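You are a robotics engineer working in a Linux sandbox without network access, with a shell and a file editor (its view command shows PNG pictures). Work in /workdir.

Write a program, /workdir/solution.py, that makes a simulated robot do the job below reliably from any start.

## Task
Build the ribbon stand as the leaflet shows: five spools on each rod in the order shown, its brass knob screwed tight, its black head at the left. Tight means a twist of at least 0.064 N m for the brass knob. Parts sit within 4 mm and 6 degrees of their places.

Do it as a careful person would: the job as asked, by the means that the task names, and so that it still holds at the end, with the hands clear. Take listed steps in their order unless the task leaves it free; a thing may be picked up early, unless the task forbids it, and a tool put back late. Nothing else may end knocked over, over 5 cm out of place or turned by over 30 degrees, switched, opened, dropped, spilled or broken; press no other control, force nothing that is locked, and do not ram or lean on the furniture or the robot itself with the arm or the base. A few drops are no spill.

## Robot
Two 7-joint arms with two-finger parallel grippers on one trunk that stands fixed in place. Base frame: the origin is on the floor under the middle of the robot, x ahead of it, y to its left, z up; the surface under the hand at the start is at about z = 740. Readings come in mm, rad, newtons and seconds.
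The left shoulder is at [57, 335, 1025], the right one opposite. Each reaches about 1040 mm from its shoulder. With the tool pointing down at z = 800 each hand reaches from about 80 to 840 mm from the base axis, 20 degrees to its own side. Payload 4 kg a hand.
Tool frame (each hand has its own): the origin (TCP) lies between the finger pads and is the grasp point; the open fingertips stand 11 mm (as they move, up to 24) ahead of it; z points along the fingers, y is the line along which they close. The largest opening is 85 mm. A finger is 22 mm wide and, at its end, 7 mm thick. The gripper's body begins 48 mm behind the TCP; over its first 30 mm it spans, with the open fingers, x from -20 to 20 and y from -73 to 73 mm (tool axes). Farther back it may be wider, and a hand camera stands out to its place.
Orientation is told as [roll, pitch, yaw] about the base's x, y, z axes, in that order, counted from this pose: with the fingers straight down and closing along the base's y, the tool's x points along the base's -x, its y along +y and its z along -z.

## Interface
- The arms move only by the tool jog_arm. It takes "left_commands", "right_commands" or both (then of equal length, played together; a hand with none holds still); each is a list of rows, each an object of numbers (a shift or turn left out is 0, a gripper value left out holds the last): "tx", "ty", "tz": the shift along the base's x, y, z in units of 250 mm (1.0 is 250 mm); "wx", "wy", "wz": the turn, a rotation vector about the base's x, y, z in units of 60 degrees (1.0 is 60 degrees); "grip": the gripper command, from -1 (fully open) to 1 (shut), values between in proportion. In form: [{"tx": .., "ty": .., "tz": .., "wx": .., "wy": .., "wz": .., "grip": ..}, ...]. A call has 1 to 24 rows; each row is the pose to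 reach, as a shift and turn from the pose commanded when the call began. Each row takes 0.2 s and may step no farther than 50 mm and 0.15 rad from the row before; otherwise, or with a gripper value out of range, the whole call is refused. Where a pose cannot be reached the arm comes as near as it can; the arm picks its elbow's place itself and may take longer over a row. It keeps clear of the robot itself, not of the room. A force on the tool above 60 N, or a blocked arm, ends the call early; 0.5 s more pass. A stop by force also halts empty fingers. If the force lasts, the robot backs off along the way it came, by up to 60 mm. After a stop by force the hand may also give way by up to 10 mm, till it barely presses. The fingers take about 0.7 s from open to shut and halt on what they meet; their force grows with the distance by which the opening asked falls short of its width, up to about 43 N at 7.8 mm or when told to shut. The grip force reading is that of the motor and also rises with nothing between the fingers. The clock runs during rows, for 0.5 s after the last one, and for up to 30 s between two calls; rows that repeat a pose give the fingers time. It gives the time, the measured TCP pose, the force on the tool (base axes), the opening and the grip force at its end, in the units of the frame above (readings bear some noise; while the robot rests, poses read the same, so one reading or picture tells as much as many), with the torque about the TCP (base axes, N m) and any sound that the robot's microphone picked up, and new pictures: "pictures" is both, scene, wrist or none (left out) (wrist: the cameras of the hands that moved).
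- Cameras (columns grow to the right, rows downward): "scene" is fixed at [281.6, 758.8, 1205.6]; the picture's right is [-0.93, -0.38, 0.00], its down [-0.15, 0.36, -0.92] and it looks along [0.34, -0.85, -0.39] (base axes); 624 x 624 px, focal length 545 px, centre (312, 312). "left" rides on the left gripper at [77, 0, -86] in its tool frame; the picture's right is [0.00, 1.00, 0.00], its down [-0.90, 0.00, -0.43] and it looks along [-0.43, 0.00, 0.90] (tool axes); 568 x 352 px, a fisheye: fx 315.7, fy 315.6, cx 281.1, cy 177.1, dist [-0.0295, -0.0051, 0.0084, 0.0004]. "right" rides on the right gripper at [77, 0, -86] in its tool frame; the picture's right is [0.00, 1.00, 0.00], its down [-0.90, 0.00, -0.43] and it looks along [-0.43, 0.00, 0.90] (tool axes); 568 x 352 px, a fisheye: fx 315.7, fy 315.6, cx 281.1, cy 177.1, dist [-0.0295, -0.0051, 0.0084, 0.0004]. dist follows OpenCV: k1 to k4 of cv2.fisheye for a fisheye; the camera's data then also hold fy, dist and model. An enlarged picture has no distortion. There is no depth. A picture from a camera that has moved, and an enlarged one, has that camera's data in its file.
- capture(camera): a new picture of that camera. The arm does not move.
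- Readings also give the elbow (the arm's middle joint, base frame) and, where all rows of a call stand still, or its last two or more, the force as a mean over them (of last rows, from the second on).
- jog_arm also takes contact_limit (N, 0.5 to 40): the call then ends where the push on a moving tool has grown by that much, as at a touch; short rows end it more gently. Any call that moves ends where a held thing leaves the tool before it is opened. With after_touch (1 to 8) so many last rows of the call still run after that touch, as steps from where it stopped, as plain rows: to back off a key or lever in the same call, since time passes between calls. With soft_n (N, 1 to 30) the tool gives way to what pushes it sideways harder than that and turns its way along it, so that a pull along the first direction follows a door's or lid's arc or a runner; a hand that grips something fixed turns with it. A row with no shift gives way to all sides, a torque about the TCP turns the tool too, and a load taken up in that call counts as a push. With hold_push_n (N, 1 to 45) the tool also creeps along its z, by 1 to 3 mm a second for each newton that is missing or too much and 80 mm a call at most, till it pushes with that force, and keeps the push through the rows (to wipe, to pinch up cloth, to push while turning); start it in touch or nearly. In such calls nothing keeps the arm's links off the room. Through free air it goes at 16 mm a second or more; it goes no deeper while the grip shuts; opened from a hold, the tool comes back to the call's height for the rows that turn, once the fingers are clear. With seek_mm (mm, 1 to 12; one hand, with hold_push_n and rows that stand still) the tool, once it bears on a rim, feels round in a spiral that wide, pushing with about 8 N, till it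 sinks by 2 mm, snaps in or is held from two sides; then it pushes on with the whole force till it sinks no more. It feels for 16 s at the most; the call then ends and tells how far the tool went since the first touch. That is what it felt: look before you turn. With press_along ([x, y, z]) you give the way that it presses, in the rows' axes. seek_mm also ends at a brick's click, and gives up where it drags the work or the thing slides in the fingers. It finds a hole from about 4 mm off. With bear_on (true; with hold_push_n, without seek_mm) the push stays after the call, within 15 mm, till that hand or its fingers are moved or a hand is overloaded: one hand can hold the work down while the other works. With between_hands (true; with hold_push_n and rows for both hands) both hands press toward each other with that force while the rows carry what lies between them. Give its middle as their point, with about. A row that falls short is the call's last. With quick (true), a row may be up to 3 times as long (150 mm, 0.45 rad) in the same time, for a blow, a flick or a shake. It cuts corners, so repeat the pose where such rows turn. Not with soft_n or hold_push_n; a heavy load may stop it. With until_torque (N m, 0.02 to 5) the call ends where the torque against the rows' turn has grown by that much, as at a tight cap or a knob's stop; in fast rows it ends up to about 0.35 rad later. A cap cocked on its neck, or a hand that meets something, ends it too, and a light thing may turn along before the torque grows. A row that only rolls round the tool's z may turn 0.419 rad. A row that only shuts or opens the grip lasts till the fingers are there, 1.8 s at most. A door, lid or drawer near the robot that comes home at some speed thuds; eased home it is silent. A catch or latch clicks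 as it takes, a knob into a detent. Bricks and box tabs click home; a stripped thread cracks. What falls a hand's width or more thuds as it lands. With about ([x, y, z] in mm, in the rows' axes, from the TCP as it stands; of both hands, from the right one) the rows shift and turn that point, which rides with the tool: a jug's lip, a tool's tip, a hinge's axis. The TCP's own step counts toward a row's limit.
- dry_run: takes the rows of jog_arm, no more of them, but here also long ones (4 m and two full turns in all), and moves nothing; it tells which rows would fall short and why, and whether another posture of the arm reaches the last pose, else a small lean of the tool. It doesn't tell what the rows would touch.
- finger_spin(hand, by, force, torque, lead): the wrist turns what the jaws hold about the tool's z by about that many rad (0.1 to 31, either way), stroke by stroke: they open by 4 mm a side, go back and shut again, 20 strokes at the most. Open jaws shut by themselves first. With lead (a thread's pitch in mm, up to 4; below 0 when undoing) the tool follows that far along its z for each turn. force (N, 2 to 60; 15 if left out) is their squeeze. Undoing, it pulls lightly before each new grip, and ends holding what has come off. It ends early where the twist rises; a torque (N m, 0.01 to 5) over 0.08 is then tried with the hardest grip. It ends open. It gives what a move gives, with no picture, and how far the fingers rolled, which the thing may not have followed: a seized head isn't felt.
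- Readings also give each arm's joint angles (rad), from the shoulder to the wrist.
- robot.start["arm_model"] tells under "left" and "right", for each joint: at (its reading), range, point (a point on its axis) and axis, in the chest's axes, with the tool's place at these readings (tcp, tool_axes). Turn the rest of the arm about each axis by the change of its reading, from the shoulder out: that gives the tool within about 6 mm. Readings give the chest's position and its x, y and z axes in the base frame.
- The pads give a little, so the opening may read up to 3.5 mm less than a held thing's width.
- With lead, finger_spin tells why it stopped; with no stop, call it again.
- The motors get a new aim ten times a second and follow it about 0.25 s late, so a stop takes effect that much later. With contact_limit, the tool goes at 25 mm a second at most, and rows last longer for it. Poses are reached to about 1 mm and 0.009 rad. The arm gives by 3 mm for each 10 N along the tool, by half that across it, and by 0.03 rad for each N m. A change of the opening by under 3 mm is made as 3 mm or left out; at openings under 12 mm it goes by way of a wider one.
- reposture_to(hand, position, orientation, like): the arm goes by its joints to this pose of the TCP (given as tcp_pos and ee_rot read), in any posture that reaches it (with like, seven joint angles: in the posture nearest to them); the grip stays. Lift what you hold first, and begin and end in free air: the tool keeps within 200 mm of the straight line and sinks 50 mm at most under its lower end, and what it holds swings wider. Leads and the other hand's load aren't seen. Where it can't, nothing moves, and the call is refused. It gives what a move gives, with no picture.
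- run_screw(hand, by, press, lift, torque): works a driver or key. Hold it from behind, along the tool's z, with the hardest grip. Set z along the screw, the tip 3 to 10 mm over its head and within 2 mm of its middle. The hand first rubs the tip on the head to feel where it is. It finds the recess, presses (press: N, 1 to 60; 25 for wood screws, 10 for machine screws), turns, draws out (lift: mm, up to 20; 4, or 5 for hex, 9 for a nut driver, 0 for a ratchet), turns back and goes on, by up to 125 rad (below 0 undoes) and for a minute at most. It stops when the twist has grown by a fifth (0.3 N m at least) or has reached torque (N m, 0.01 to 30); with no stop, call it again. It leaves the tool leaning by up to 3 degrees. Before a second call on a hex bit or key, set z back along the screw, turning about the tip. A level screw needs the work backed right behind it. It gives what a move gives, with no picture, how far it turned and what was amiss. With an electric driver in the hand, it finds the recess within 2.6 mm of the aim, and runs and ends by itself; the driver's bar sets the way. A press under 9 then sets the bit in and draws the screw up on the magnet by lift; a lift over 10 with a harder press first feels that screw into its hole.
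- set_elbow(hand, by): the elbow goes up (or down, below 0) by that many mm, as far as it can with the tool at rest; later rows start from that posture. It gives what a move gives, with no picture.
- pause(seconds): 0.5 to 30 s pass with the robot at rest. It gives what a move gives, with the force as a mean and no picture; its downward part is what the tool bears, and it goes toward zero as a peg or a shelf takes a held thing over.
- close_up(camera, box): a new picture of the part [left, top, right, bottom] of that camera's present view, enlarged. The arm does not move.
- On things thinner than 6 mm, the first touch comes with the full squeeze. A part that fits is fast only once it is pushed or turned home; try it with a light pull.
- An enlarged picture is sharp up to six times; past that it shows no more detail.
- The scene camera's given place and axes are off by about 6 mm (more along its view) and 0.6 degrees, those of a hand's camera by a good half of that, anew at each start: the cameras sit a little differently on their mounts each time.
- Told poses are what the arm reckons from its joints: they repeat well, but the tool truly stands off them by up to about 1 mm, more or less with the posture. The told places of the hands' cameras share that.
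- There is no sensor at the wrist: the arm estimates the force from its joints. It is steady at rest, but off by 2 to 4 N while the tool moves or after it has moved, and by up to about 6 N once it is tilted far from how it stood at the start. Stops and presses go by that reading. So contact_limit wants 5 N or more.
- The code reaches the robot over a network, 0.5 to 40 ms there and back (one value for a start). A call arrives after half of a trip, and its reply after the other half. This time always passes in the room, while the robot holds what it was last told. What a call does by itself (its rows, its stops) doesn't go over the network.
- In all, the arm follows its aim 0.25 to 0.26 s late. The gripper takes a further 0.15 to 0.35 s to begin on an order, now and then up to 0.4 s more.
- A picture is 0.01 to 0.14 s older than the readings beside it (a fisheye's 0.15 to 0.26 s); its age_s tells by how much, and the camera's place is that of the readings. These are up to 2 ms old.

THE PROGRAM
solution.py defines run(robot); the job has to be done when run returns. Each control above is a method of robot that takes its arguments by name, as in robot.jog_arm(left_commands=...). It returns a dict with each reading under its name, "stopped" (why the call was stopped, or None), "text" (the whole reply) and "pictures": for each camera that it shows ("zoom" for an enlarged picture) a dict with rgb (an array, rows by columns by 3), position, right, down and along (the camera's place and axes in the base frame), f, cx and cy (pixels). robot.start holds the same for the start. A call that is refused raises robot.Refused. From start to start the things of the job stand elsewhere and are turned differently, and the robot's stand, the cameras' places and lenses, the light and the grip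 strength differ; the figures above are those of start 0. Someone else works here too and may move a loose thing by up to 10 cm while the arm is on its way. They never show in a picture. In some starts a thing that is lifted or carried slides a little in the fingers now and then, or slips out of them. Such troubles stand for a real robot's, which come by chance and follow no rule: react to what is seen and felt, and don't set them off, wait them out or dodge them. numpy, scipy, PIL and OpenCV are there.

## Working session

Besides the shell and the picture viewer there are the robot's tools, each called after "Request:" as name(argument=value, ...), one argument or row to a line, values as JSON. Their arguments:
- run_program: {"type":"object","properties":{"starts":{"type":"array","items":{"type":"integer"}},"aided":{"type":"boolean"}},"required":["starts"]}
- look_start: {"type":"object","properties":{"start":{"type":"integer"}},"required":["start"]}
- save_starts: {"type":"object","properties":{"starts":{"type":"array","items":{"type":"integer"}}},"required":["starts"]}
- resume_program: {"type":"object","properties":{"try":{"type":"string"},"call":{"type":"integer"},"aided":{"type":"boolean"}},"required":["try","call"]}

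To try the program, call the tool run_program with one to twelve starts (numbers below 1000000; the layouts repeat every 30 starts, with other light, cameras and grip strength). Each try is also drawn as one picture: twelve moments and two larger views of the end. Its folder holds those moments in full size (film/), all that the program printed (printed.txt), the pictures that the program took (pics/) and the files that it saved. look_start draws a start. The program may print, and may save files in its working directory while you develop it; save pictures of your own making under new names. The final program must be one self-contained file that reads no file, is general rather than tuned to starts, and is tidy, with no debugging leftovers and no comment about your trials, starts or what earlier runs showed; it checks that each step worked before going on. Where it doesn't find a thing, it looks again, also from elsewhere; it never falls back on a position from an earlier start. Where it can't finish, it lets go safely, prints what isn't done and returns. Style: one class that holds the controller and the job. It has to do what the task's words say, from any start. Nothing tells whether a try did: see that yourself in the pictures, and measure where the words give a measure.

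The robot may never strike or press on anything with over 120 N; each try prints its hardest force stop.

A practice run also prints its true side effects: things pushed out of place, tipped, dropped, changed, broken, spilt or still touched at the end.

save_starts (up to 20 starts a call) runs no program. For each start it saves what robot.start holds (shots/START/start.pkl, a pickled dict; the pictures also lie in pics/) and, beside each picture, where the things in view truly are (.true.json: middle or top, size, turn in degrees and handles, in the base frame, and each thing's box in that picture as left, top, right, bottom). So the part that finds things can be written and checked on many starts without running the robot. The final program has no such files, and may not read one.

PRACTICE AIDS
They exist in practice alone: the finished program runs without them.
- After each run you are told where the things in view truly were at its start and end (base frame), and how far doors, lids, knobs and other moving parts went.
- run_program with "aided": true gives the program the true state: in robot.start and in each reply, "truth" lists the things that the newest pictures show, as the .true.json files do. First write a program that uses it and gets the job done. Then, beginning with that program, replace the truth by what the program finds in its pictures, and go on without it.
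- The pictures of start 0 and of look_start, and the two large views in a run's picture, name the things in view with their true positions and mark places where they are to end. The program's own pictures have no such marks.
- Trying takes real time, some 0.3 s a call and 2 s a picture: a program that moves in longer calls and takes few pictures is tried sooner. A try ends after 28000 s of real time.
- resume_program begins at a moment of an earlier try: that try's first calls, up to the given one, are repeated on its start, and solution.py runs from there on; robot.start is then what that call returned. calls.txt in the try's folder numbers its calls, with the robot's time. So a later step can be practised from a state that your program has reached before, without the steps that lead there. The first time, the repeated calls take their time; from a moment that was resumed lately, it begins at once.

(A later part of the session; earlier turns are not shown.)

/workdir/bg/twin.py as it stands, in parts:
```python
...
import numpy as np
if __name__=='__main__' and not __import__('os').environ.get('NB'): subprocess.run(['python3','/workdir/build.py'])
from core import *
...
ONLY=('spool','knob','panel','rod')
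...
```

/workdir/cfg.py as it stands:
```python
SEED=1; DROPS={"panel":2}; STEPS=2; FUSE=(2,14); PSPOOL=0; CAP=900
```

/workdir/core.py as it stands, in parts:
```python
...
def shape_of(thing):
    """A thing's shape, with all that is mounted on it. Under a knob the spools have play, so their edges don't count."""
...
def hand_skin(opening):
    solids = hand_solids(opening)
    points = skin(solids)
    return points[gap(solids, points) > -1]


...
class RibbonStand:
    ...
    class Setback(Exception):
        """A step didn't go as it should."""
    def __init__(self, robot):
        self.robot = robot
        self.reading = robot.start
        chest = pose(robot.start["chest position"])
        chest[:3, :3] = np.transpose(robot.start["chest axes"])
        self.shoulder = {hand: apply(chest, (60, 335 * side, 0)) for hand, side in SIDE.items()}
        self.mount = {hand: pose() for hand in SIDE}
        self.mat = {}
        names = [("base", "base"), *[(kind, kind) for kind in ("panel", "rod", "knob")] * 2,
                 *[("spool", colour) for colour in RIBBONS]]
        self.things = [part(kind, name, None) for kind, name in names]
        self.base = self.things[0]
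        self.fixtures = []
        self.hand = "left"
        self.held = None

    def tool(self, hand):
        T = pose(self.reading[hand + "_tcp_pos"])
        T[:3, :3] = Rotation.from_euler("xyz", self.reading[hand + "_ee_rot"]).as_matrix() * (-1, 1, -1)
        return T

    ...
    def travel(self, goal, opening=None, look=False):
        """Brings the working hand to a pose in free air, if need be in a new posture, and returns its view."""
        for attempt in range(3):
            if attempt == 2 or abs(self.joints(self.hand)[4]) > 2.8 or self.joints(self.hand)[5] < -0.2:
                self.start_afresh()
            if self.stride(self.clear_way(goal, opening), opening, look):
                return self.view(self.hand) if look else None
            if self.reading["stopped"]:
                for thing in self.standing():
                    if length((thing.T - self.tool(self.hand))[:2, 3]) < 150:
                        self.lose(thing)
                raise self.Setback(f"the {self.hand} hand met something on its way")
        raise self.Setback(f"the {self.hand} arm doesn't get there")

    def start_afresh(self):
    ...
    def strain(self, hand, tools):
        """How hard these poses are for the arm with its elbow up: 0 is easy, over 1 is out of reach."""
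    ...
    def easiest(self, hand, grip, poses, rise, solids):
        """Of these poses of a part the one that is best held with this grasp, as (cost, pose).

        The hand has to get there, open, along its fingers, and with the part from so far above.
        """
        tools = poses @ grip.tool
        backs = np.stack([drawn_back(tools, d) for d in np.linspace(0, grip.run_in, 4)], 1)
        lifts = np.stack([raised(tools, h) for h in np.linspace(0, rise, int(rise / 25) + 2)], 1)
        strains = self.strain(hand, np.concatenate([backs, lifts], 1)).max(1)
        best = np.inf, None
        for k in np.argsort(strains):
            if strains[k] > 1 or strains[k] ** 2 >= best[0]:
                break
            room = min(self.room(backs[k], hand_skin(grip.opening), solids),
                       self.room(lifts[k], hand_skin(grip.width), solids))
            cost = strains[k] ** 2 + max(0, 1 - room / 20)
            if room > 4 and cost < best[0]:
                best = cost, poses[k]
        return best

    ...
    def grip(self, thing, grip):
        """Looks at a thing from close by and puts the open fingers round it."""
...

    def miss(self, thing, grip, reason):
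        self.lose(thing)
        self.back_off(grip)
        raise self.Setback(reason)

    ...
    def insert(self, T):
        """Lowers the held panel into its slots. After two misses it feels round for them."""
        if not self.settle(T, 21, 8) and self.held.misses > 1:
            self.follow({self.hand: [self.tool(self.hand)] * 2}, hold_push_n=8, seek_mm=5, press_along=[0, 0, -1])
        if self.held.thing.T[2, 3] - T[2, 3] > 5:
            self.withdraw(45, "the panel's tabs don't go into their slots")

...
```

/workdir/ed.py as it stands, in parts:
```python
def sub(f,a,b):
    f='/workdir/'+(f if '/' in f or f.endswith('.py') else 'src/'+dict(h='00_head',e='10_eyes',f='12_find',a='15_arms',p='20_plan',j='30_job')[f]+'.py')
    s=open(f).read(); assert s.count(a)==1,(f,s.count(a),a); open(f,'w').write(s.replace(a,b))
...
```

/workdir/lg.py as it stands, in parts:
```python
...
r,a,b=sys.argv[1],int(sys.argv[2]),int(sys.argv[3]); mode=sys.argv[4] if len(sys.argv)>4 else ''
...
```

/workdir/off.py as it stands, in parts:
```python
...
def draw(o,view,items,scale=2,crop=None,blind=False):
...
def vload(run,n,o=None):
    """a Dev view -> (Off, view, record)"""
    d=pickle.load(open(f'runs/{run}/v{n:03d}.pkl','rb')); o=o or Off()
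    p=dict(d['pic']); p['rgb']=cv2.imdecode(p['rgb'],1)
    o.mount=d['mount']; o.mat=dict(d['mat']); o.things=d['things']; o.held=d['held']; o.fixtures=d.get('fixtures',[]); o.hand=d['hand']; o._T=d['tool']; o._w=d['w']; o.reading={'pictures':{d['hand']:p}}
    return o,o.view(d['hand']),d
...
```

```bash
cd /workdir && cat > /tmp/e.py <<'EOF'
import sys; sys.path.insert(0,'/workdir')
from ed import *
sub('h','''        self.fixtures = []
''','''        self.fixtures = []
        self.failed = []
''')
sub('a','''        raise self.Setback(f"the {self.hand} arm doesn't get there")
''','''        self.failed.append(goal)
        raise self.Setback(f"the {self.hand} arm doesn't get there")
''')
sub('p','''        strains = self.strain(hand, np.concatenate([backs, lifts], 1)).max(1)
        best = np.inf, None
        for k in np.argsort(strains):
            if strains[k] > 1 or strains[k] ** 2 >= best[0]:
                break
            room = min(self.room(backs[k], hand_skin(grip.opening), solids),
                       self.room(lifts[k], hand_skin(grip.width), solids))
            cost = strains[k] ** 2 + max(0, 1 - room / 20)
''','''        passed = np.concatenate([backs, lifts], 1)
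        strains = self.strain(hand, passed).max(1)
        best = np.inf, None
        for k in np.argsort(strains):
            if strains[k] > 1 or strains[k] ** 2 >= best[0]:
                break
            room = min(self.room(backs[k], hand_skin(grip.opening), solids),
                       self.room(lifts[k], hand_skin(grip.width), solids))
            repeats = sum((np.abs(passed[k] - T) < (0.25, 0.25, 0.25, 15)).all((1, 2)).any() for T in self.failed)
            cost = strains[k] ** 2 + max(0, 1 - room / 20) + 0.7 * repeats
''')
sub('p','''        The hand has to get there, open, along its fingers, and with the part from so far above.
''','''        The hand has to get there, open, along its fingers, and with the part from so far above. Poses that
        have failed before cost more.
''')
sub('j','''    def miss(self, thing, grip, reason):
''','''    def miss(self, thing, grip, reason):
        self.failed.append(self.tool(self.hand))
''')
EOF
python3 /tmp/e.py; python3 build.py; cp core.py twin.py bg/; cat > bg/go.sh <<'EOF'
#!/bin/bash
cd /workdir/bg; export NB=1 OMP_NUM_THREADS=1 OPENBLAS_NUM_THREADS=1
for n in $(seq 0 19); do D=0.33 ONLY=panel timeout 600 nice python3 twin.py $n/2; done > panel.txt 2>&1
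EOF
(nohup bash bg/go.sh >/dev/null 2>&1 &); echo 'SEED=2; DROPS={"panel":2}; STEPS=2; FUSE=(1,12); PSPOOL=0; CAP=900' > cfg.py; python3 build.py dev.py e16.py cfg.py
```

```text
(no output)
```

Request:
run_program(
  starts=[32,46,33,37,40,44,31,48],
  aided=true,
)

```text
start 32: the program ran to its end; ended at 455 s after 112 calls; force stops 0; side effects: none; picture: runs/032_start32/film.png
truly, at the start (base frame, mm): stand base middle [705.0, 27.0, 749.0], turned -65.0 degrees; side panel middle [752.0, 270.0, 815.0], turned -68.0 degrees; side panel middle [775.0, 215.0, 815.0], turned -68.0 degrees; spool rod middle [511.0, 153.0, 816.0], turned -124.0 degrees; red ribbon spool middle [761.0, -277.0, 751.0], turned -87.0 degrees; orange ribbon spool middle [723.0, -181.0, 751.0], turned 82.0 degrees; yellow ribbon spool middle [497.0, -233.0, 751.0], turned -99.0 degrees; green ribbon spool middle [631.0, -158.0, 751.0], turned -152.0 degrees; teal ribbon spool middle [549.0, -418.0, 751.0], turned 37.0 degrees; spool rod middle [458.0, 223.0, 816.0], turned -134.0 degrees; black ribbon spool middle [624.0, -252.0, 751.0], turned -104.0 degrees; blue ribbon spool middle [513.0, -37.0, 751.0], turned -160.0 degrees; purple ribbon spool middle [690.0, 371.0, 751.0], turned 75.0 degrees; pink ribbon spool middle [640.0, -367.0, 751.0], turned 115.0 degrees; white ribbon spool middle [858.0, -323.0, 751.0], turned 77.0 degrees; brass knob middle [604.0, 184.0, 754.0], turned 51.0 degrees
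truly, at the end (base frame, mm): stand base middle [705.0, 27.0, 749.0], turned -65.0 degrees; side panel middle [752.0, 270.0, 815.0], turned -68.0 degrees; side panel middle [832.0, 164.0, 804.0], turned -65.0 degrees; spool rod middle [511.0, 153.0, 816.0], turned -124.0 degrees; red ribbon spool middle [761.0, -277.0, 751.0], turned -87.0 degrees; orange ribbon spool middle [723.0, -181.0, 751.0], turned 82.0 degrees; yellow ribbon spool middle [497.0, -233.0, 751.0], turned -99.0 degrees; green ribbon spool middle [631.0, -158.0, 751.0], turned -152.0 degrees; teal ribbon spool middle [549.0, -418.0, 751.0], turned 37.0 degrees; spool rod middle [458.0, 223.0, 816.0], turned -134.0 degrees; black ribbon spool middle [624.0, -252.0, 751.0], turned -104.0 degrees; blue ribbon spool middle [513.0, -37.0, 751.0], turned -160.0 degrees; purple ribbon spool middle [690.0, 371.0, 751.0], turned 75.0 degrees; pink ribbon spool middle [640.0, -367.0, 751.0], turned 115.0 degrees; white ribbon spool middle [858.0, -323.0, 751.0], turned 77.0 degrees; brass knob middle [604.0, 184.0, 754.0], turned 51.0 degrees
11 the panel slipped out of the fingers
17 there is no way to handle the panel where it is
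Stopped, as there is no way to handle the panel where it is. Not done: setting the left panel, setting the right panel.
calls 112

start 46: the program ran to its end; ended at 677 s after 240 calls; force stops 0; side effects: none; picture: runs/032_start46/film.png
truly, at the start (base frame, mm): stand base middle [672.0, -91.0, 749.0], turned 76.0 degrees; side panel middle [744.0, 151.0, 815.0], turned -118.0 degrees; side panel middle [716.0, 98.0, 815.0], turned -118.0 degrees; spool rod middle [417.0, 88.0, 816.0], turned -156.0 degrees; red ribbon spool middle [736.0, -354.0, 751.0], turned -73.0 degrees; orange ribbon spool middle [748.0, -268.0, 751.0], turned -13.0 degrees; yellow ribbon spool middle [486.0, -312.0, 751.0], turned 160.0 degrees; green ribbon spool middle [628.0, -252.0, 751.0], turned -70.0 degrees; teal ribbon spool middle [432.0, -410.0, 751.0], turned -154.0 degrees; spool rod middle [581.0, 95.0, 816.0], turned 65.0 degrees; black ribbon spool middle [621.0, -374.0, 751.0], turned -61.0 degrees; blue ribbon spool middle [504.0, -158.0, 751.0], turned 68.0 degrees; purple ribbon spool middle [628.0, 333.0, 751.0], turned -17.0 degrees; pink ribbon spool middle [528.0, -493.0, 751.0], turned -90.0 degrees; white ribbon spool middle [634.0, -468.0, 751.0], turned -79.0 degrees; brass knob middle [529.0, 203.0, 754.0], turned 103.0 degrees
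truly, at the end (base frame, mm): stand base middle [472.0, -18.0, 749.0], turned -2.0 degrees; side panel middle [539.0, -21.0, 810.0], turned -2.0 degrees; side panel middle [405.0, -16.0, 810.0], turned -2.0 degrees; spool rod middle [415.0, 108.0, 816.0], turned -122.0 degrees; red ribbon spool middle [736.0, -354.0, 751.0], turned -73.0 degrees; orange ribbon spool middle [748.0, -268.0, 751.0], turned -13.0 degrees; yellow ribbon spool middle [486.0, -312.0, 751.0], turned 160.0 degrees; green ribbon spool middle [628.0, -252.0, 751.0], turned -70.0 degrees; teal ribbon spool middle [432.0, -410.0, 751.0], turned -154.0 degrees; spool rod middle [589.0, 202.0, 816.0], turned -160.0 degrees; black ribbon spool middle [621.0, -374.0, 751.0], turned -61.0 degrees; blue ribbon spool middle [498.0, -168.0, 751.0], turned 66.0 degrees; purple ribbon spool middle [628.0, 333.0, 751.0], turned -17.0 degrees; pink ribbon spool middle [528.0, -493.0, 751.0], turned -90.0 degrees; white ribbon spool middle [634.0, -468.0, 751.0], turned -79.0 degrees; brass knob middle [529.0, 203.0, 754.0], turned 103.0 degrees
19 the panel slipped out of the fingers
59 the panel isn't where it was
calls 239

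start 33: the program ran to its end; ended at 218 s after 91 calls; force stops 0; side effects: none; picture: runs/032_start33/film.png
truly, at the start (base frame, mm): stand base middle [563.0, -20.0, 749.0], turned 60.0 degrees; side panel middle [772.0, 173.0, 815.0], turned -103.0 degrees; side panel middle [758.0, 114.0, 815.0], turned -103.0 degrees; spool rod middle [612.0, 145.0, 816.0], turned -34.0 degrees; red ribbon spool middle [769.0, -258.0, 751.0], turned -52.0 degrees; orange ribbon spool middle [744.0, -86.0, 751.0], turned 98.0 degrees; yellow ribbon spool middle [477.0, -279.0, 751.0], turned -95.0 degrees; green ribbon spool middle [661.0, -195.0, 751.0], turned -97.0 degrees; teal ribbon spool middle [548.0, -389.0, 751.0], turned -112.0 degrees; spool rod middle [537.0, 207.0, 816.0], turned 13.0 degrees; black ribbon spool middle [655.0, -295.0, 751.0], turned -64.0 degrees; blue ribbon spool middle [572.0, -252.0, 751.0], turned 87.0 degrees; purple ribbon spool middle [712.0, 409.0, 751.0], turned -110.0 degrees; pink ribbon spool middle [635.0, -419.0, 751.0], turned -171.0 degrees; white ribbon spool middle [723.0, -413.0, 751.0], turned 34.0 degrees; brass knob middle [545.0, 391.0, 754.0], turned 46.0 degrees
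truly, at the end (base frame, mm): stand base middle [576.0, -7.0, 749.0], turned 99.0 degrees; side panel middle [567.0, 59.0, 810.0], turned 99.0 degrees; side panel middle [587.0, -73.0, 810.0], turned 99.0 degrees; spool rod middle [612.0, 145.0, 816.0], turned -34.0 degrees; red ribbon spool middle [769.0, -258.0, 751.0], turned -52.0 degrees; orange ribbon spool middle [744.0, -86.0, 751.0], turned 98.0 degrees; yellow ribbon spool middle [477.0, -279.0, 751.0], turned -95.0 degrees; green ribbon spool middle [661.0, -195.0, 751.0], turned -97.0 degrees; teal ribbon spool middle [548.0, -389.0, 751.0], turned -112.0 degrees; spool rod middle [537.0, 207.0, 816.0], turned 13.0 degrees; black ribbon spool middle [655.0, -295.0, 751.0], turned -64.0 degrees; blue ribbon spool middle [572.0, -252.0, 751.0], turned 87.0 degrees; purple ribbon spool middle [712.0, 409.0, 751.0], turned -110.0 degrees; pink ribbon spool middle [635.0, -419.0, 751.0], turned -171.0 degrees; white ribbon spool middle [723.0, -413.0, 751.0], turned 34.0 degrees; brass knob middle [545.0, 391.0, 754.0], turned 46.0 degrees
45 the panel isn't where it was
55 the panel slipped out of the fingers
calls 91

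start 37: the program ran to its end; ended at 444 s after 160 calls; force stops 0; side effects: none; picture: runs/032_start37/film.png
truly, at the start (base frame, mm): stand base middle [487.0, 22.0, 749.0], turned -93.0 degrees; side panel middle [702.0, 174.0, 815.0], turned -63.0 degrees; side panel middle [730.0, 121.0, 815.0], turned -63.0 degrees; spool rod middle [500.0, 209.0, 816.0], turned 153.0 degrees; red ribbon spool middle [730.0, -230.0, 751.0], turned 111.0 degrees; orange ribbon spool middle [710.0, -120.0, 751.0], turned 127.0 degrees; yellow ribbon spool middle [493.0, -285.0, 751.0], turned -98.0 degrees; green ribbon spool middle [571.0, -149.0, 751.0], turned 148.0 degrees; teal ribbon spool middle [403.0, -271.0, 751.0], turned 64.0 degrees; spool rod middle [434.0, 290.0, 816.0], turned 112.0 degrees; black ribbon spool middle [598.0, -303.0, 751.0], turned -67.0 degrees; blue ribbon spool middle [468.0, -136.0, 751.0], turned -16.0 degrees; purple ribbon spool middle [725.0, 325.0, 751.0], turned -148.0 degrees; pink ribbon spool middle [498.0, -370.0, 751.0], turned -146.0 degrees; white ribbon spool middle [749.0, -328.0, 751.0], turned 168.0 degrees; brass knob middle [411.0, 441.0, 754.0], turned -58.0 degrees
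truly, at the end (base frame, mm): stand base middle [514.0, 61.0, 749.0], turned -93.0 degrees; side panel middle [517.0, 127.0, 810.0], turned -93.0 degrees; side panel middle [511.0, -6.0, 810.0], turned -93.0 degrees; spool rod middle [500.0, 209.0, 816.0], turned 153.0 degrees; red ribbon spool middle [730.0, -230.0, 751.0], turned 111.0 degrees; orange ribbon spool middle [711.0, -123.0, 751.0], turned 131.0 degrees; yellow ribbon spool middle [493.0, -285.0, 751.0], turned -98.0 degrees; green ribbon spool middle [570.0, -151.0, 751.0], turned 149.0 degrees; teal ribbon spool middle [403.0, -271.0, 751.0], turned 64.0 degrees; spool rod middle [434.0, 290.0, 816.0], turned 112.0 degrees; black ribbon spool middle [598.0, -303.0, 751.0], turned -67.0 degrees; blue ribbon spool middle [468.0, -136.0, 751.0], turned -16.0 degrees; purple ribbon spool middle [725.0, 325.0, 751.0], turned -148.0 degrees; pink ribbon spool middle [498.0, -370.0, 751.0], turned -146.0 degrees; white ribbon spool middle [749.0, -328.0, 751.0], turned 168.0 degrees; brass knob middle [411.0, 441.0, 754.0], turned -58.0 degrees
32 the robot refused a move (row 1 steps farther than a row can; nothing moved)
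48 the panel isn't where it was
calls 159

start 40: the program ran to its end; ended at 131 s after 58 calls; force stops 0; side effects: none; picture: runs/032_start40/film.png
truly, at the start (base frame, mm): stand base middle [496.0, -118.0, 749.0], turned -7.0 degrees; side panel middle [748.0, -28.0, 815.0], turned -101.0 degrees; side panel middle [736.0, -87.0, 815.0], turned -101.0 degrees; spool rod middle [563.0, 47.0, 816.0], turned -165.0 degrees; red ribbon spool middle [670.0, -420.0, 751.0], turned -90.0 degrees; orange ribbon spool middle [696.0, -283.0, 751.0], turned 73.0 degrees; yellow ribbon spool middle [491.0, -386.0, 751.0], turned 123.0 degrees; green ribbon spool middle [590.0, -273.0, 751.0], turned -113.0 degrees; teal ribbon spool middle [423.0, -521.0, 751.0], turned 159.0 degrees; spool rod middle [404.0, 90.0, 816.0], turned -161.0 degrees; black ribbon spool middle [576.0, -415.0, 751.0], turned -89.0 degrees; blue ribbon spool middle [431.0, -255.0, 751.0], turned 84.0 degrees; purple ribbon spool middle [696.0, 146.0, 751.0], turned 89.0 degrees; pink ribbon spool middle [536.0, -532.0, 751.0], turned -57.0 degrees; white ribbon spool middle [744.0, -494.0, 751.0], turned -91.0 degrees; brass knob middle [460.0, 298.0, 754.0], turned 111.0 degrees
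truly, at the end (base frame, mm): stand base middle [491.0, -118.0, 749.0], turned -7.0 degrees; side panel middle [557.0, -125.0, 810.0], turned -7.0 degrees; side panel middle [424.0, -110.0, 810.0], turned -7.0 degrees; spool rod middle [563.0, 47.0, 816.0], turned -165.0 degrees; red ribbon spool middle [670.0, -420.0, 751.0], turned -90.0 degrees; orange ribbon spool middle [696.0, -283.0, 751.0], turned 73.0 degrees; yellow ribbon spool middle [491.0, -386.0, 751.0], turned 123.0 degrees; green ribbon spool middle [590.0, -273.0, 751.0], turned -113.0 degrees; teal ribbon spool middle [423.0, -521.0, 751.0], turned 159.0 degrees; spool rod middle [404.0, 90.0, 816.0], turned -161.0 degrees; black ribbon spool middle [576.0, -415.0, 751.0], turned -89.0 degrees; blue ribbon spool middle [431.0, -255.0, 751.0], turned 84.0 degrees; purple ribbon spool middle [696.0, 146.0, 751.0], turned 89.0 degrees; pink ribbon spool middle [536.0, -532.0, 751.0], turned -57.0 degrees; white ribbon spool middle [744.0, -494.0, 751.0], turned -91.0 degrees; brass knob middle [460.0, 298.0, 754.0], turned 111.0 degrees
12 the panel slipped out of the fingers
calls 58

start 44: the program ran to its end; ended at 901 s after 255 calls; force stops 0; side effects: rack side on the floor; rack base is still touched; picture: runs/032_start44/film.png
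truly, at the start (base frame, mm): stand base middle [684.0, 9.0, 749.0], turned 31.0 degrees; side panel middle [740.0, 266.0, 815.0], turned -93.0 degrees; side panel middle [736.0, 206.0, 815.0], turned -93.0 degrees; spool rod middle [451.0, 148.0, 816.0], turned -41.0 degrees; red ribbon spool middle [656.0, -171.0, 751.0], turned -80.0 degrees; orange ribbon spool middle [743.0, -162.0, 751.0], turned 145.0 degrees; yellow ribbon spool middle [415.0, -133.0, 751.0], turned -139.0 degrees; green ribbon spool middle [450.0, -46.0, 751.0], turned 165.0 degrees; teal ribbon spool middle [469.0, -300.0, 751.0], turned -148.0 degrees; spool rod middle [465.0, 246.0, 816.0], turned 46.0 degrees; black ribbon spool middle [659.0, -258.0, 751.0], turned -97.0 degrees; blue ribbon spool middle [539.0, -152.0, 751.0], turned -90.0 degrees; purple ribbon spool middle [634.0, 489.0, 751.0], turned 177.0 degrees; pink ribbon spool middle [624.0, -379.0, 751.0], turned -96.0 degrees; white ribbon spool middle [775.0, -246.0, 751.0], turned 100.0 degrees; brass knob middle [525.0, 350.0, 754.0], turned 71.0 degrees
truly, at the end (base frame, mm): stand base middle [595.0, 87.0, 749.0], turned 11.0 degrees; side panel middle [529.0, 74.0, 810.0], turned 11.0 degrees; spool rod middle [451.0, 148.0, 816.0], turned -41.0 degrees; red ribbon spool middle [656.0, -171.0, 751.0], turned -80.0 degrees; orange ribbon spool middle [743.0, -162.0, 751.0], turned 145.0 degrees; yellow ribbon spool middle [415.0, -133.0, 751.0], turned -139.0 degrees; green ribbon spool middle [450.0, -46.0, 751.0], turned 165.0 degrees; teal ribbon spool middle [469.0, -300.0, 751.0], turned -148.0 degrees; spool rod middle [465.0, 246.0, 816.0], turned 46.0 degrees; black ribbon spool middle [659.0,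 -258.0, 751.0], turned -97.0 degrees; blue ribbon spool middle [539.0, -152.0, 751.0], turned -90.0 degrees; purple ribbon spool middle [611.0, 497.0, 751.0], turned 174.0 degrees; pink ribbon spool middle [624.0, -379.0, 751.0], turned -96.0 degrees; white ribbon spool middle [775.0, -246.0, 751.0], turned 100.0 degrees; brass knob middle [525.0, 350.0, 754.0], turned 71.0 degrees; brass knob middle [639.0, 326.0, 754.0], turned 88.0 degrees
14 the panel slipped out of the fingers
25 the fingers missed the panel
EXC TimeoutError('cap')
calls 255

start 31: the program ran to its end; ended at 902 s after 166 calls; force stops 0; side effects: none; picture: runs/032_start31/film.png
truly, at the start (base frame, mm): stand base middle [597.0, -13.0, 749.0], turned 89.0 degrees; side panel middle [759.0, 90.0, 815.0], turned -85.0 degrees; side panel middle [764.0, 30.0, 815.0], turned -85.0 degrees; spool rod middle [464.0, 165.0, 816.0], turned -88.0 degrees; red ribbon spool middle [782.0, -305.0, 751.0], turned 141.0 degrees; orange ribbon spool middle [738.0, -169.0, 751.0], turned 129.0 degrees; yellow ribbon spool middle [554.0, -243.0, 751.0], turned -179.0 degrees; green ribbon spool middle [751.0, -55.0, 751.0], turned 160.0 degrees; teal ribbon spool middle [536.0, -389.0, 751.0], turned 78.0 degrees; spool rod middle [646.0, 217.0, 816.0], turned -30.0 degrees; black ribbon spool middle [667.0, -304.0, 751.0], turned -62.0 degrees; blue ribbon spool middle [464.0, -68.0, 751.0], turned 163.0 degrees; purple ribbon spool middle [764.0, 260.0, 751.0], turned 5.0 degrees; pink ribbon spool middle [597.0, -476.0, 751.0], turned -167.0 degrees; white ribbon spool middle [734.0, -441.0, 751.0], turned -31.0 degrees; brass knob middle [565.0, 183.0, 754.0], turned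 122.0 degrees
truly, at the end (base frame, mm): stand base middle [528.0, 36.0, 749.0], turned 147.0 degrees; side panel middle [576.0, -13.0, 824.0], turned 147.0 degrees; side panel middle [883.0, 116.0, 795.0], turned 2.0 degrees; spool rod middle [464.0, 165.0, 816.0], turned -88.0 degrees; red ribbon spool middle [782.0, -305.0, 751.0], turned 141.0 degrees; orange ribbon spool middle [738.0, -169.0, 751.0], turned 129.0 degrees; yellow ribbon spool middle [554.0, -243.0, 751.0], turned -179.0 degrees; green ribbon spool middle [751.0, -55.0, 751.0], turned 160.0 degrees; teal ribbon spool middle [536.0, -389.0, 751.0], turned 78.0 degrees; spool rod middle [646.0, 217.0, 816.0], turned -30.0 degrees; black ribbon spool middle [667.0, -304.0, 751.0], turned -62.0 degrees; blue ribbon spool middle [464.0, -68.0, 751.0], turned 163.0 degrees; purple ribbon spool middle [764.0, 260.0, 751.0], turned 5.0 degrees; pink ribbon spool middle [597.0, -476.0, 751.0], turned -167.0 degrees; white ribbon spool middle [734.0, -441.0, 751.0], turned -31.0 degrees; brass knob middle [565.0, 183.0, 754.0], turned 122.0 degrees
18 the panel slipped out of the fingers
55 the panel slipped out of the fingers
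EXC TimeoutError('cap')
calls 166

start 48: the program ran to its end; ended at 903 s after 294 calls; force stops 1, the hardest at 60 N; side effects: none; picture: runs/032_start48/film.png
truly, at the start (base frame, mm): stand base middle [524.0, -115.0, 749.0], turned 22.0 degrees; side panel middle [737.0, 53.0, 815.0], turned -86.0 degrees; side panel middle [741.0, -7.0, 815.0], turned -86.0 degrees; spool rod middle [537.0, 132.0, 816.0], turned -72.0 degrees; red ribbon spool middle [686.0, -390.0, 751.0], turned 81.0 degrees; orange ribbon spool middle [721.0, -194.0, 751.0], turned -3.0 degrees; yellow ribbon spool middle [456.0, -386.0, 751.0], turned -82.0 degrees; green ribbon spool middle [583.0, -270.0, 751.0], turned -105.0 degrees; teal ribbon spool middle [540.0, -550.0, 751.0], turned 15.0 degrees; spool rod middle [505.0, 206.0, 816.0], turned 167.0 degrees; black ribbon spool middle [673.0, -308.0, 751.0], turned -108.0 degrees; blue ribbon spool middle [449.0, -283.0, 751.0], turned 0.0 degrees; purple ribbon spool middle [671.0, 275.0, 751.0], turned -170.0 degrees; pink ribbon spool middle [543.0, -422.0, 751.0], turned 141.0 degrees; white ribbon spool middle [800.0, -424.0, 751.0], turned 134.0 degrees; brass knob middle [600.0, 206.0, 754.0], turned 65.0 degrees
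truly, at the end (base frame, mm): stand base middle [531.0, -70.0, 749.0], turned 34.0 degrees; side panel middle [586.0, -32.0, 810.0], turned 34.0 degrees; side panel middle [475.0, -108.0, 810.0], turned 34.0 degrees; spool rod middle [575.0, 244.0, 752.0], turned 0.0 degrees; red ribbon spool middle [686.0, -390.0, 751.0], turned 81.0 degrees; orange ribbon spool middle [722.0, -195.0, 751.0], turned -4.0 degrees; yellow ribbon spool middle [456.0, -386.0, 751.0], turned -82.0 degrees; green ribbon spool middle [583.0, -270.0, 751.0], turned -105.0 degrees; teal ribbon spool middle [540.0, -550.0, 751.0], turned 15.0 degrees; spool rod middle [680.0, 268.0, 775.0], turned -109.0 degrees; black ribbon spool middle [673.0, -308.0, 751.0], turned -108.0 degrees; blue ribbon spool middle [449.0, -283.0, 751.0], turned 0.0 degrees; purple ribbon spool middle [671.0, 275.0, 751.0], turned -170.0 degrees; pink ribbon spool middle [543.0, -422.0, 751.0], turned 141.0 degrees; white ribbon spool middle [800.0, -424.0, 751.0], turned 134.0 degrees; brass knob middle [601.0, 206.0, 754.0], turned 65.0 degrees
12 the panel slipped out of the fingers
75 the panel's tabs don't go into their slots
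EXC TimeoutError('cap')
calls 294
```

```bash
cd /workdir && cat lg.py; grep -v "^ *[0-9]* *[0-9.]*     [lr] " runs/032_start44/log.txt | cut -c1-170 | sed -n 1,110p
```

```text
import sys,re
r,a,b=sys.argv[1],int(sys.argv[2]),int(sys.argv[3]); mode=sys.argv[4] if len(sys.argv)>4 else ''
for l in open(f'/workdir/runs/{r}/log.txt'):
    m=re.match(r' *(\d+) +[\d.]+ (.*)',l)
    if not m or not a<=int(m.group(1))<=b: continue
    t=m.group(2); mv=t.startswith('    ')
    if mv and 's' in mode and t.strip().count(' ')<60 and not re.search('[a-z]{5}',t): continue
    if mv and 'q' not in mode: t=re.sub(r'q \[[^]]*\] ez \d+ ','',t)
    print(m.group(1),re.sub(r' +',' ',t).replace('[ ','[')[:230])
   0    0.0 > survey 220
   5   15.0 mount {'left': (array([ 5.1, -1.5,  1.6]), array([-1.6,  0.9,  2.2])), 'right': (array([ 3.2, -3.1,  1.9]), array([4.2, 2.8, 2.1]))}
   5   15.0   fit v0 edges 358 share 0.76 d [13.8  5.9  0. ] [ 0  0 -9] z 131.0
   5   15.0   fit v0 edges 358 share 0.77 d [ 16.8 -18.1   0. ] [ 0  0 -9] z 131.0
   5   15.0   fit v0 edges 358 share 0.32 d [27.3  2.   0. ] [ 0  0 62] z 131.0
   5   15.0   fit v0 edges 358 share 0.22 d [17.4 -4.4  0. ] [  0   0 -18] z 131.0
   5   15.0   fit v0 edges 358 share 0.16 d [ -9.6 -15.6   0. ] [ 0  0 -8] z 131.0
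   5   15.0   fit v0 edges 358 share 0.77 d [-9.9  6.4  0. ] [ 0  0 79] z 131.0
   5   15.0   fit v0 edges 358 share 0.38 d [23.6  8.4  0. ] [  0   0 -16] z 131.0
   5   15.0   fit v0 edges 358 share 0.61 d [8.4 3.  0. ] [ 0  0 82] z 131.0
   5   15.0 detect [('base', [683, 9, 758], 1.0), ('panel', [736, 207, 762], 1.0), ('rod', [465, 247, 740], 1.0), ('knob', [640, 328, 740], 1.0), ('panel', [740, 266, 762
   5   15.0 > mount_on base panel . .
   5   15.0 > take panel right cost 2.59 tilt 50
   9   38.2   confirm v8 panel +0 share0 0.98 max 0.98 [-1.4 -0.4  0. ] TRUTH [-1.   0.2  0.5] yaw -93.4 -93.0 tilt 0.0 0
  12   43.6 DROP panel 5
  14   47.1   lose panel [643.  17. 762.]
  14   47.1 SETBACK the panel slipped out of the fingers
  14   47.1 > look_at .
  19   61.1 detect [('panel', [671, 40, 765], 0.0)]
  19   61.1 > mount_on base panel . .
  19   61.1 > make_way panel,base .
  19   61.1 > take panel right cost 1.94 tilt 90
  21   81.0   confirm v12 panel +0 share0 0.61 max 0.62 [ 1.  -3.1  0. ] TRUTH [-0.2 -1.4  3. ] yaw -164.8 114.0 tilt 89.7 90
  23   84.5   lose panel [672.  37. 765.]
  25   87.1 SETBACK the fingers missed the panel
  25   87.1 > look_at .
  31  103.2 detect [('panel', [668, 40, 765], 0.0)]
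  31  103.2 > mount_on base panel . .
  31  103.2 > make_way panel,base .
  31  103.2 > take panel right cost 2.61 tilt 90
  34  114.8   confirm v17 panel +0 share0 0.56 max 0.58 [ 0.9 -3.9  0. ] TRUTH [-0.3 -2.6  3. ] yaw -165.1 167.0 tilt 89.7 90
  37  120.0 > set_down .
  39  126.1   lose panel [311. -18. 765.]
  39  126.1 SETBACK the panel slipped out of the fingers
  39  126.1 > look_at .
  47  145.6 detect [('panel', [550, -280, 756], 1.0)]
  47  145.6 > mount_on base panel . .
  47  145.6 > take panel right cost 0.65 tilt 10
  49  159.0   lose panel [ 550. -280.  756.]
  49  159.0   confirm v21 panel +0 share0 0.07 max 0.19  
  49  159.0 SETBACK the panel isn't where it was
  49  159.0 > look_at .
  53  170.5 detect [('panel', None, None)]
  56  186.4 > survey 220
  60  197.0 detect [('panel', None, None)]
  61  215.4 > survey 400
  65  224.4 detect [('panel', None, None)]
  65  224.4 > mount_on base panel . .
  65  224.4 > make_way panel,base .
  65  224.4 > take base right cost 0.32 tilt 20
  69  255.9   confirm v37 base +0 share0 0.99 max 0.99 [ 0.7 -0.3  0. ] TRUTH [-0.  0.  0.] yaw 31.1 31.0 tilt 0.0 0
  71  259.2 > set_down .
  74  264.1   confirm v38 base +0 share0 0.97 max 0.97 [-1.6 -1.3  0. ] TRUTH [-0.3  0.   0. ] yaw 10.5 11.0 tilt 0.0 0
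  74  264.1 < make_way 1.0
  74  264.1 > take panel left cost 1.04 tilt 10
  78  275.3   confirm v39 panel +0 share0 0.99 max 0.99 [-0.5  0.6  0. ] TRUTH [-0.6  0.8  0.5] yaw -93.7 -93.0 tilt 0.0 0
  81  280.9 DROP panel 4
  83  284.2   lose panel [694. 224. 762.]
  83  284.2 SETBACK the panel slipped out of the fingers
  83  284.2 > look_at .
  86  294.9 detect [('panel', None, None), ('panel', None, None)]
  86  294.9 > look_at .
  93  325.5 detect [('panel', [706, 220, 785], -0.2), ('panel', None, None)]
  95  344.4 > survey 220
  99  355.8 detect [('panel', None, None)]
 100  378.1 > survey 400
 104  387.1 detect [('panel', None, None)]
 104  387.1 > mount_on base panel . .
 104  387.1 > make_way panel,base .
 104  387.1 > take panel left cost 1.06 tilt 90
 107  423.9   confirm v57 panel +0 share0 0.84 max 0.84 [0.5 0.3 0. ] TRUTH [-0.1  1.5  0.9] yaw 81.1 87.0 tilt 100.6 100
 110  428.5 > set_down .
 115  440.8   refit v58 panel 1.1 share0 0.85 max 0.88 [-0.6 -0.3 -0.8] [0 8 0] TRUTH [-0.4 -0.8 -2. ] yaw -59.8 -60.0 tilt 0.2 1
 115  440.8 > lower . 20 6
 118  444.7 < lower 0.2
 120  447.1   confirm v59 panel +0 share0 0.84 max 0.84 [1.1 2.2 0. ] TRUTH [-0.9  0.2 -0.5] yaw -61.3 -61.0 tilt 0.0 0
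 120  447.1 < make_way 1.0
 120  447.1 > take panel left cost 0.48 tilt 10
 124  456.9   confirm v60 panel +0 share0 0.97 max 0.97 [0.2 0.8 0. ] TRUTH [0.3 1.1 0.5] yaw -61.2 -61.0 tilt 0.0 0
 128  463.8   lose panel [672. 403. 756.]
 128  463.8 SETBACK the panel slipped out of the fingers
 128  463.8 > look_at .
 134  477.6 detect [('panel', [659, 486, 761], 0.0), ('panel', None, None)]
 134  477.6 > look_at .
 143  513.6 detect [('panel', None, None)]
 145  531.5 > survey 220
 149  541.9 detect [('panel', [867, -535, 806], -0.1)]
 149  541.9 > mount_on base panel . .
 149  541.9 > make_way panel,panel,base .
 149  541.9 > take panel left cost 1.39 tilt 90
 151  570.8   confirm v73 panel +0 share0 0.87 max 0.87 [-0.1 -0.2  0. ] TRUTH [-0.2  1.2  0.1] yaw -12.2 -10.0 tilt 89.5 90
 154  575.6 > set_down .
 159  590.2   refit v74 panel 1.7 share0 0.91 max 0.91 [-1.4 -0.1 -1. ] [ 0 -1  0] TRUTH [-0.5 -0.5 -0.9] yaw -119.7 -120.0 tilt 0.1 0
 159  590.2 > lower . 20 6
 162  593.4 < lower 0.2
 164  595.9   confirm v75 panel +0 share0 0.92 max 0.92 [0.8 0.3 0. ] TRUTH [-0.2  0.3  0.5] yaw -119.9 -120.0 tilt 0.0 0
 164  595.9 < make_way 1.0
 164  595.9 > take panel left cost 0.37 tilt 20
 169  609.1   confirm v76 panel +0 share0 0.89 max 0.89 [-0.2  0.7  0. ] TRUTH [-0.4  1.1  0.5] yaw -120.3 -120.0 tilt 0.0 0
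 176  624.6   refit v77 panel 3.8 share0 0.75 max 0.86 [1.6 0.5 3.5] [  0 -15   0] TRUTH [1.4 0.5 0.9] yaw 10.5 10.0 tilt 0.7 1
 177  626.5   refit v78 panel 0.6 share0 0.86 max 0.89 [-0.1  0.1 -0.6] [0 0 0] TRUTH [0.9 1.1 1.2] yaw 10.4 10.0 tilt 0.3 0
 177  626.5   confirm v78 base +0 share0 0.99 max 0.99 [1.3 1.7 0. ] TRUTH [1.1 1.8 0. ] yaw 10.4 11.0 tilt 0.0 0
 177  626.5 > square_up .
 177  626.5 > lower . 30
 180  630.5 < lower 11.3
 185  636.2   refit v79 panel 6.8 share0 0.58 max 0.82 [-2.7  0.8 -6.1] [ 0 39  0] TRUTH [0.8 2.  5.9] yaw 10.4 10.0 tilt 2.0 1
 186  638.1   refit v80 panel 0.1 share0 0.89 max 0.89 [-0.   0.1  0. ] [0 1 0] TRUTH [1.  2.5 5.7] yaw 10.5 10.0 tilt 0.2 2
 186  638.1   confirm v80 base +0 share0 0.99 max 0.99 [-0.1  0.1  0. ] TRUTH [1.  1.8 0. ] yaw 10.3 11.0 tilt 0.0 0
 186  638.1 > insert .
 186  638.1 > lower . 21
```

View /workdir/runs/032_start44/film.png

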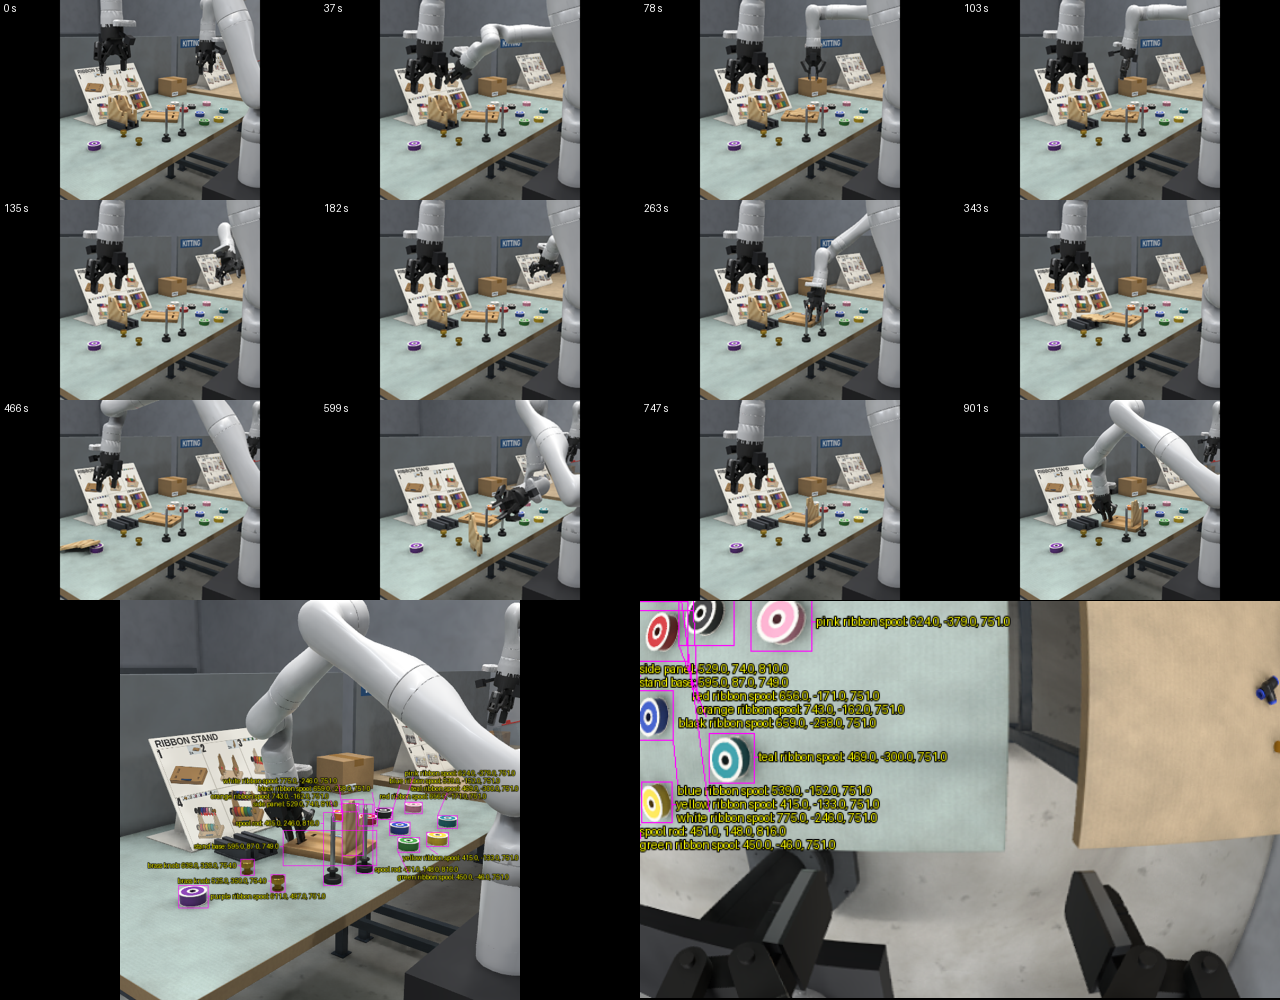

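```bash
cd /workdir && python3 lg.py 032_start44 19 40; python3 lg.py 032_start44 120 129; python3 - <<'EOF'
from t26 import *
ims=[]
for n in (9,10,11,12,13,17,18,57,58,60):
    o,v,d=vload('032_start44',n); ims.append(draw(o,v,[(shape_of(t),t.T) for t in o.things if t.kind=='panel' and t.T is not None],scale=1)); cv2.putText(ims[-1],'v%d c%d'%(n,d['call']),(5,20),0,.6,(0,0,255),2)
cv2.imwrite('v/a.png',np.vstack([np.hstack(ims[k:k+2]) for k in range(0,len(ims),2)]))
EOF
```

```text
19  r n13 err [0.4 -0.4 0.4] [2 5 5] p [626 7 970] F [-2.0, -1.4, 0.5] Tz 0.0 w 85.1 
19 detect [('panel', [671, 40, 765], 0.0)]
19 > mount_on base panel . .
19 > make_way panel,base .
19 > take panel right cost 1.94 tilt 90
20  r n12 err [-0.6 1.3 -0.2] [-5 -4 -4] p [626 -20 970] F [-0.1, -1.6, 1.5] Tz 0.13 w 23.9 
21  r n12 err [0.2 -1. 0.1] [2 2 -1] p [630 -28 830] F [-0.7, -1.5, 1.1] Tz 0.11 w 23.9 
21  confirm v12 panel +0 share0 0.61 max 0.62 [1. -3.1 0. ] TRUTH [-0.2 -1.4 3. ] yaw -164.8 114.0 tilt 89.7 90
22  r n4 err [0.1 0. 0.2] [2 4 -3] p [629 -30 790] F [-1.0, -1.0, 0.6] Tz 0.1 w 23.9 
23  r n1 err [0. -0.1 1.1] [0 0 8] p [629 -30 791] F [-1.0, -1.4, 2.5] Tz 0.0 w 0.0 
23  lose panel [672. 37. 765.]
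24  r n1 err [-0.2 0.2 -1.4] [0 0 0] p [629 -30 789] F [-1.1, -1.4, 0.1] Tz 0.03 w 24.7 
25  r n5 err [0.2 -0.6 0.3] [0 -2 0] p [631 -30 830] F [-2.2, 0.8, -0.1] Tz -0.09 w 24.7 
25 SETBACK the fingers missed the panel
25 > look_at .
26  r n12 err [-0.2 0.8 0.2] [1 -3 1] p [564 -12 970] F [-3.0, -0.9, 2.2] Tz 0.26 w 84.7 
27  r n10 err [-0.4 -0.2 0.1] [-5 2 -4] p [550 82 970] F [-3.2, -0.5, 2.2] Tz 0.16 w 84.7 
28  r n12 err [0.4 1.1 0.1] [7 2 0] p [531 -57 970] F [-0.6, 0.7, -0.5] Tz 0.03 w 84.7 
29  r n10 err [0.2 -1. -0.4] [-7 4 -2] p [650 -92 970] F [0.6, 1.3, 1.3] Tz 0.06 w 84.7 
30  r p [650 -92 970] F [1.0, 0.0, 1.4] Tz 0.06 w 84.7 right hand out of reach, approached as far as the arm can: row 1
31  r n13 err [-0.2 0.1 -0.4] [3 -3 0] p [655 27 970] F [-2.0, -1.0, 1.2] Tz 0.01 w 84.7 
31 detect [('panel', [668, 40, 765], 0.0)]
31 > mount_on base panel . .
31 > make_way panel,base .
31 > take panel right cost 2.61 tilt 90
32  r n12 err [0.2 -0.6 0.2] [-6 -1 -1] p [634 -15 970] F [-0.7, -0.4, 1.6] Tz -0.07 w 24.3 
33  r p [634 -15 970] F [0.1, -1.0, 0.1] Tz 0.03 w 24.3 right hand out of reach, approached as far as the arm can: row 1
34  r n12 err [-0.1 0.6 -0.5] [-3 -1 -2] p [626 -26 829] F [-1.3, -0.1, 0.6] Tz -0.03 w 24.3 
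34  confirm v17 panel +0 share0 0.56 max 0.58 [0.9 -3.9 0. ] TRUTH [-0.3 -2.6 3. ] yaw -165.1 167.0 tilt 89.7 90
35  r n4 err [0. -0.6 -0.6] [4 4 3] p [625 -32 789] F [-0.5, 0.1, -0.1] Tz 0.11 w 24.3 
36  r n1 err [0.1 0. 0.3] [0 1 -2] p [625 -32 789] F [-0.2, 0.1, 0.2] Tz 0.1 w 16.0 
37  r n4 err [0.2 0.1 0.4] [0 0 0] p [625 -32 834] F [-0.1, -0.6, -0.5] Tz -0.1 w 16.0 
37 > set_down .
38  r n12 err [-0.5 -0.1 0.4] [-3 -6 5] p [408 -61 910] F [1.2, -0.6, -1.6] Tz -0.02 w 16.0 
39  r n12 err [0.3 -0. -0.2] [-5 1 -7] p [288 -43 915] F [0.4, -1.1, -0.4] Tz 0.05 w 0.0 stopped in row 12 (right hand): the held thing left the tool; the commanded pose is now the measured one
39  lose panel [311. -18. 765.]
39 SETBACK the panel slipped out of the fingers
39 > look_at .
40  r n12 err [-0.5 0.1 0.2] [1 -3 -4] p [298 -62 970] F [1.3, -0.8, -0.8] Tz -0.01 w 85.1 heard: thud
120  l n4 err [0.5 -0.6 0.6] [0 0 1] p [591 424 816] F [0.1, 1.5, 1.6] Tz -0.46 w 24.7 
120  confirm v59 panel +0 share0 0.84 max 0.84 [1.1 2.2 0. ] TRUTH [-0.9 0.2 -0.5] yaw -61.3 -61.0 tilt 0.0 0
120 < make_way 1.0
120 > take panel left cost 0.48 tilt 10
121  l n12 err [-0.9 0.5 -0.1] [-3 0 1] p [510 320 938] F [-0.9, -0.3, 0.2] Tz -0.12 w 29.6 
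122  l n12 err [0.2 -0.4 0.7] [-1 6 -1] p [614 388 940] F [-0.2, 1.3, -2.7] Tz 0.03 w 29.6 
123  l p [614 388 939] F [0.3, 1.1, -1.3] Tz -0.2 w 29.6 left hand out of reach, approached as far as the arm can: row 1
124  l n8 err [0.1 -0. 0.1] [1 -2 4] p [675 404 906] F [-1.5, -0.2, -0.5] Tz 0.01 w 29.6 
124  confirm v60 panel +0 share0 0.97 max 0.97 [0.2 0.8 0. ] TRUTH [0.3 1.1 0.5] yaw -61.2 -61.0 tilt 0.0 0
125  l n6 err [0. -0.1 0.1] [1 -2 2] p [684 410 847] F [-1.3, 2.6, 0.8] Tz 0.03 w 29.6 
126  l n1 err [-0.1 -0.2 -0.2] [-1 2 0] p [684 410 847] F [-1.5, 2.7, 0.8] Tz 0.03 w 9.1 
127  l n4 err [-0.3 0.2 0.4] [1 -2 0] p [684 410 892] F [-0.7, 0.6, -2.5] Tz -0.25 w 9.1 
128  l n12 err [88.6 247.3 -16.8] [2 -88 -829] p [684 410 1027] F [-0.8, 1.2, -0.6] Tz -0.11 w 0.0 stopped in row 4 (left hand): the held thing left the tool; the commanded pose is now the measured one
128  lose panel [672. 403. 756.]
128 SETBACK the panel slipped out of the fingers
128 > look_at .
129  l n8 err [0.1 0.5 0.4] [-1 3 3] p [652 400 970] F [-2.5, 2.2, -0.3] Tz -0.14 w 85.1 
```

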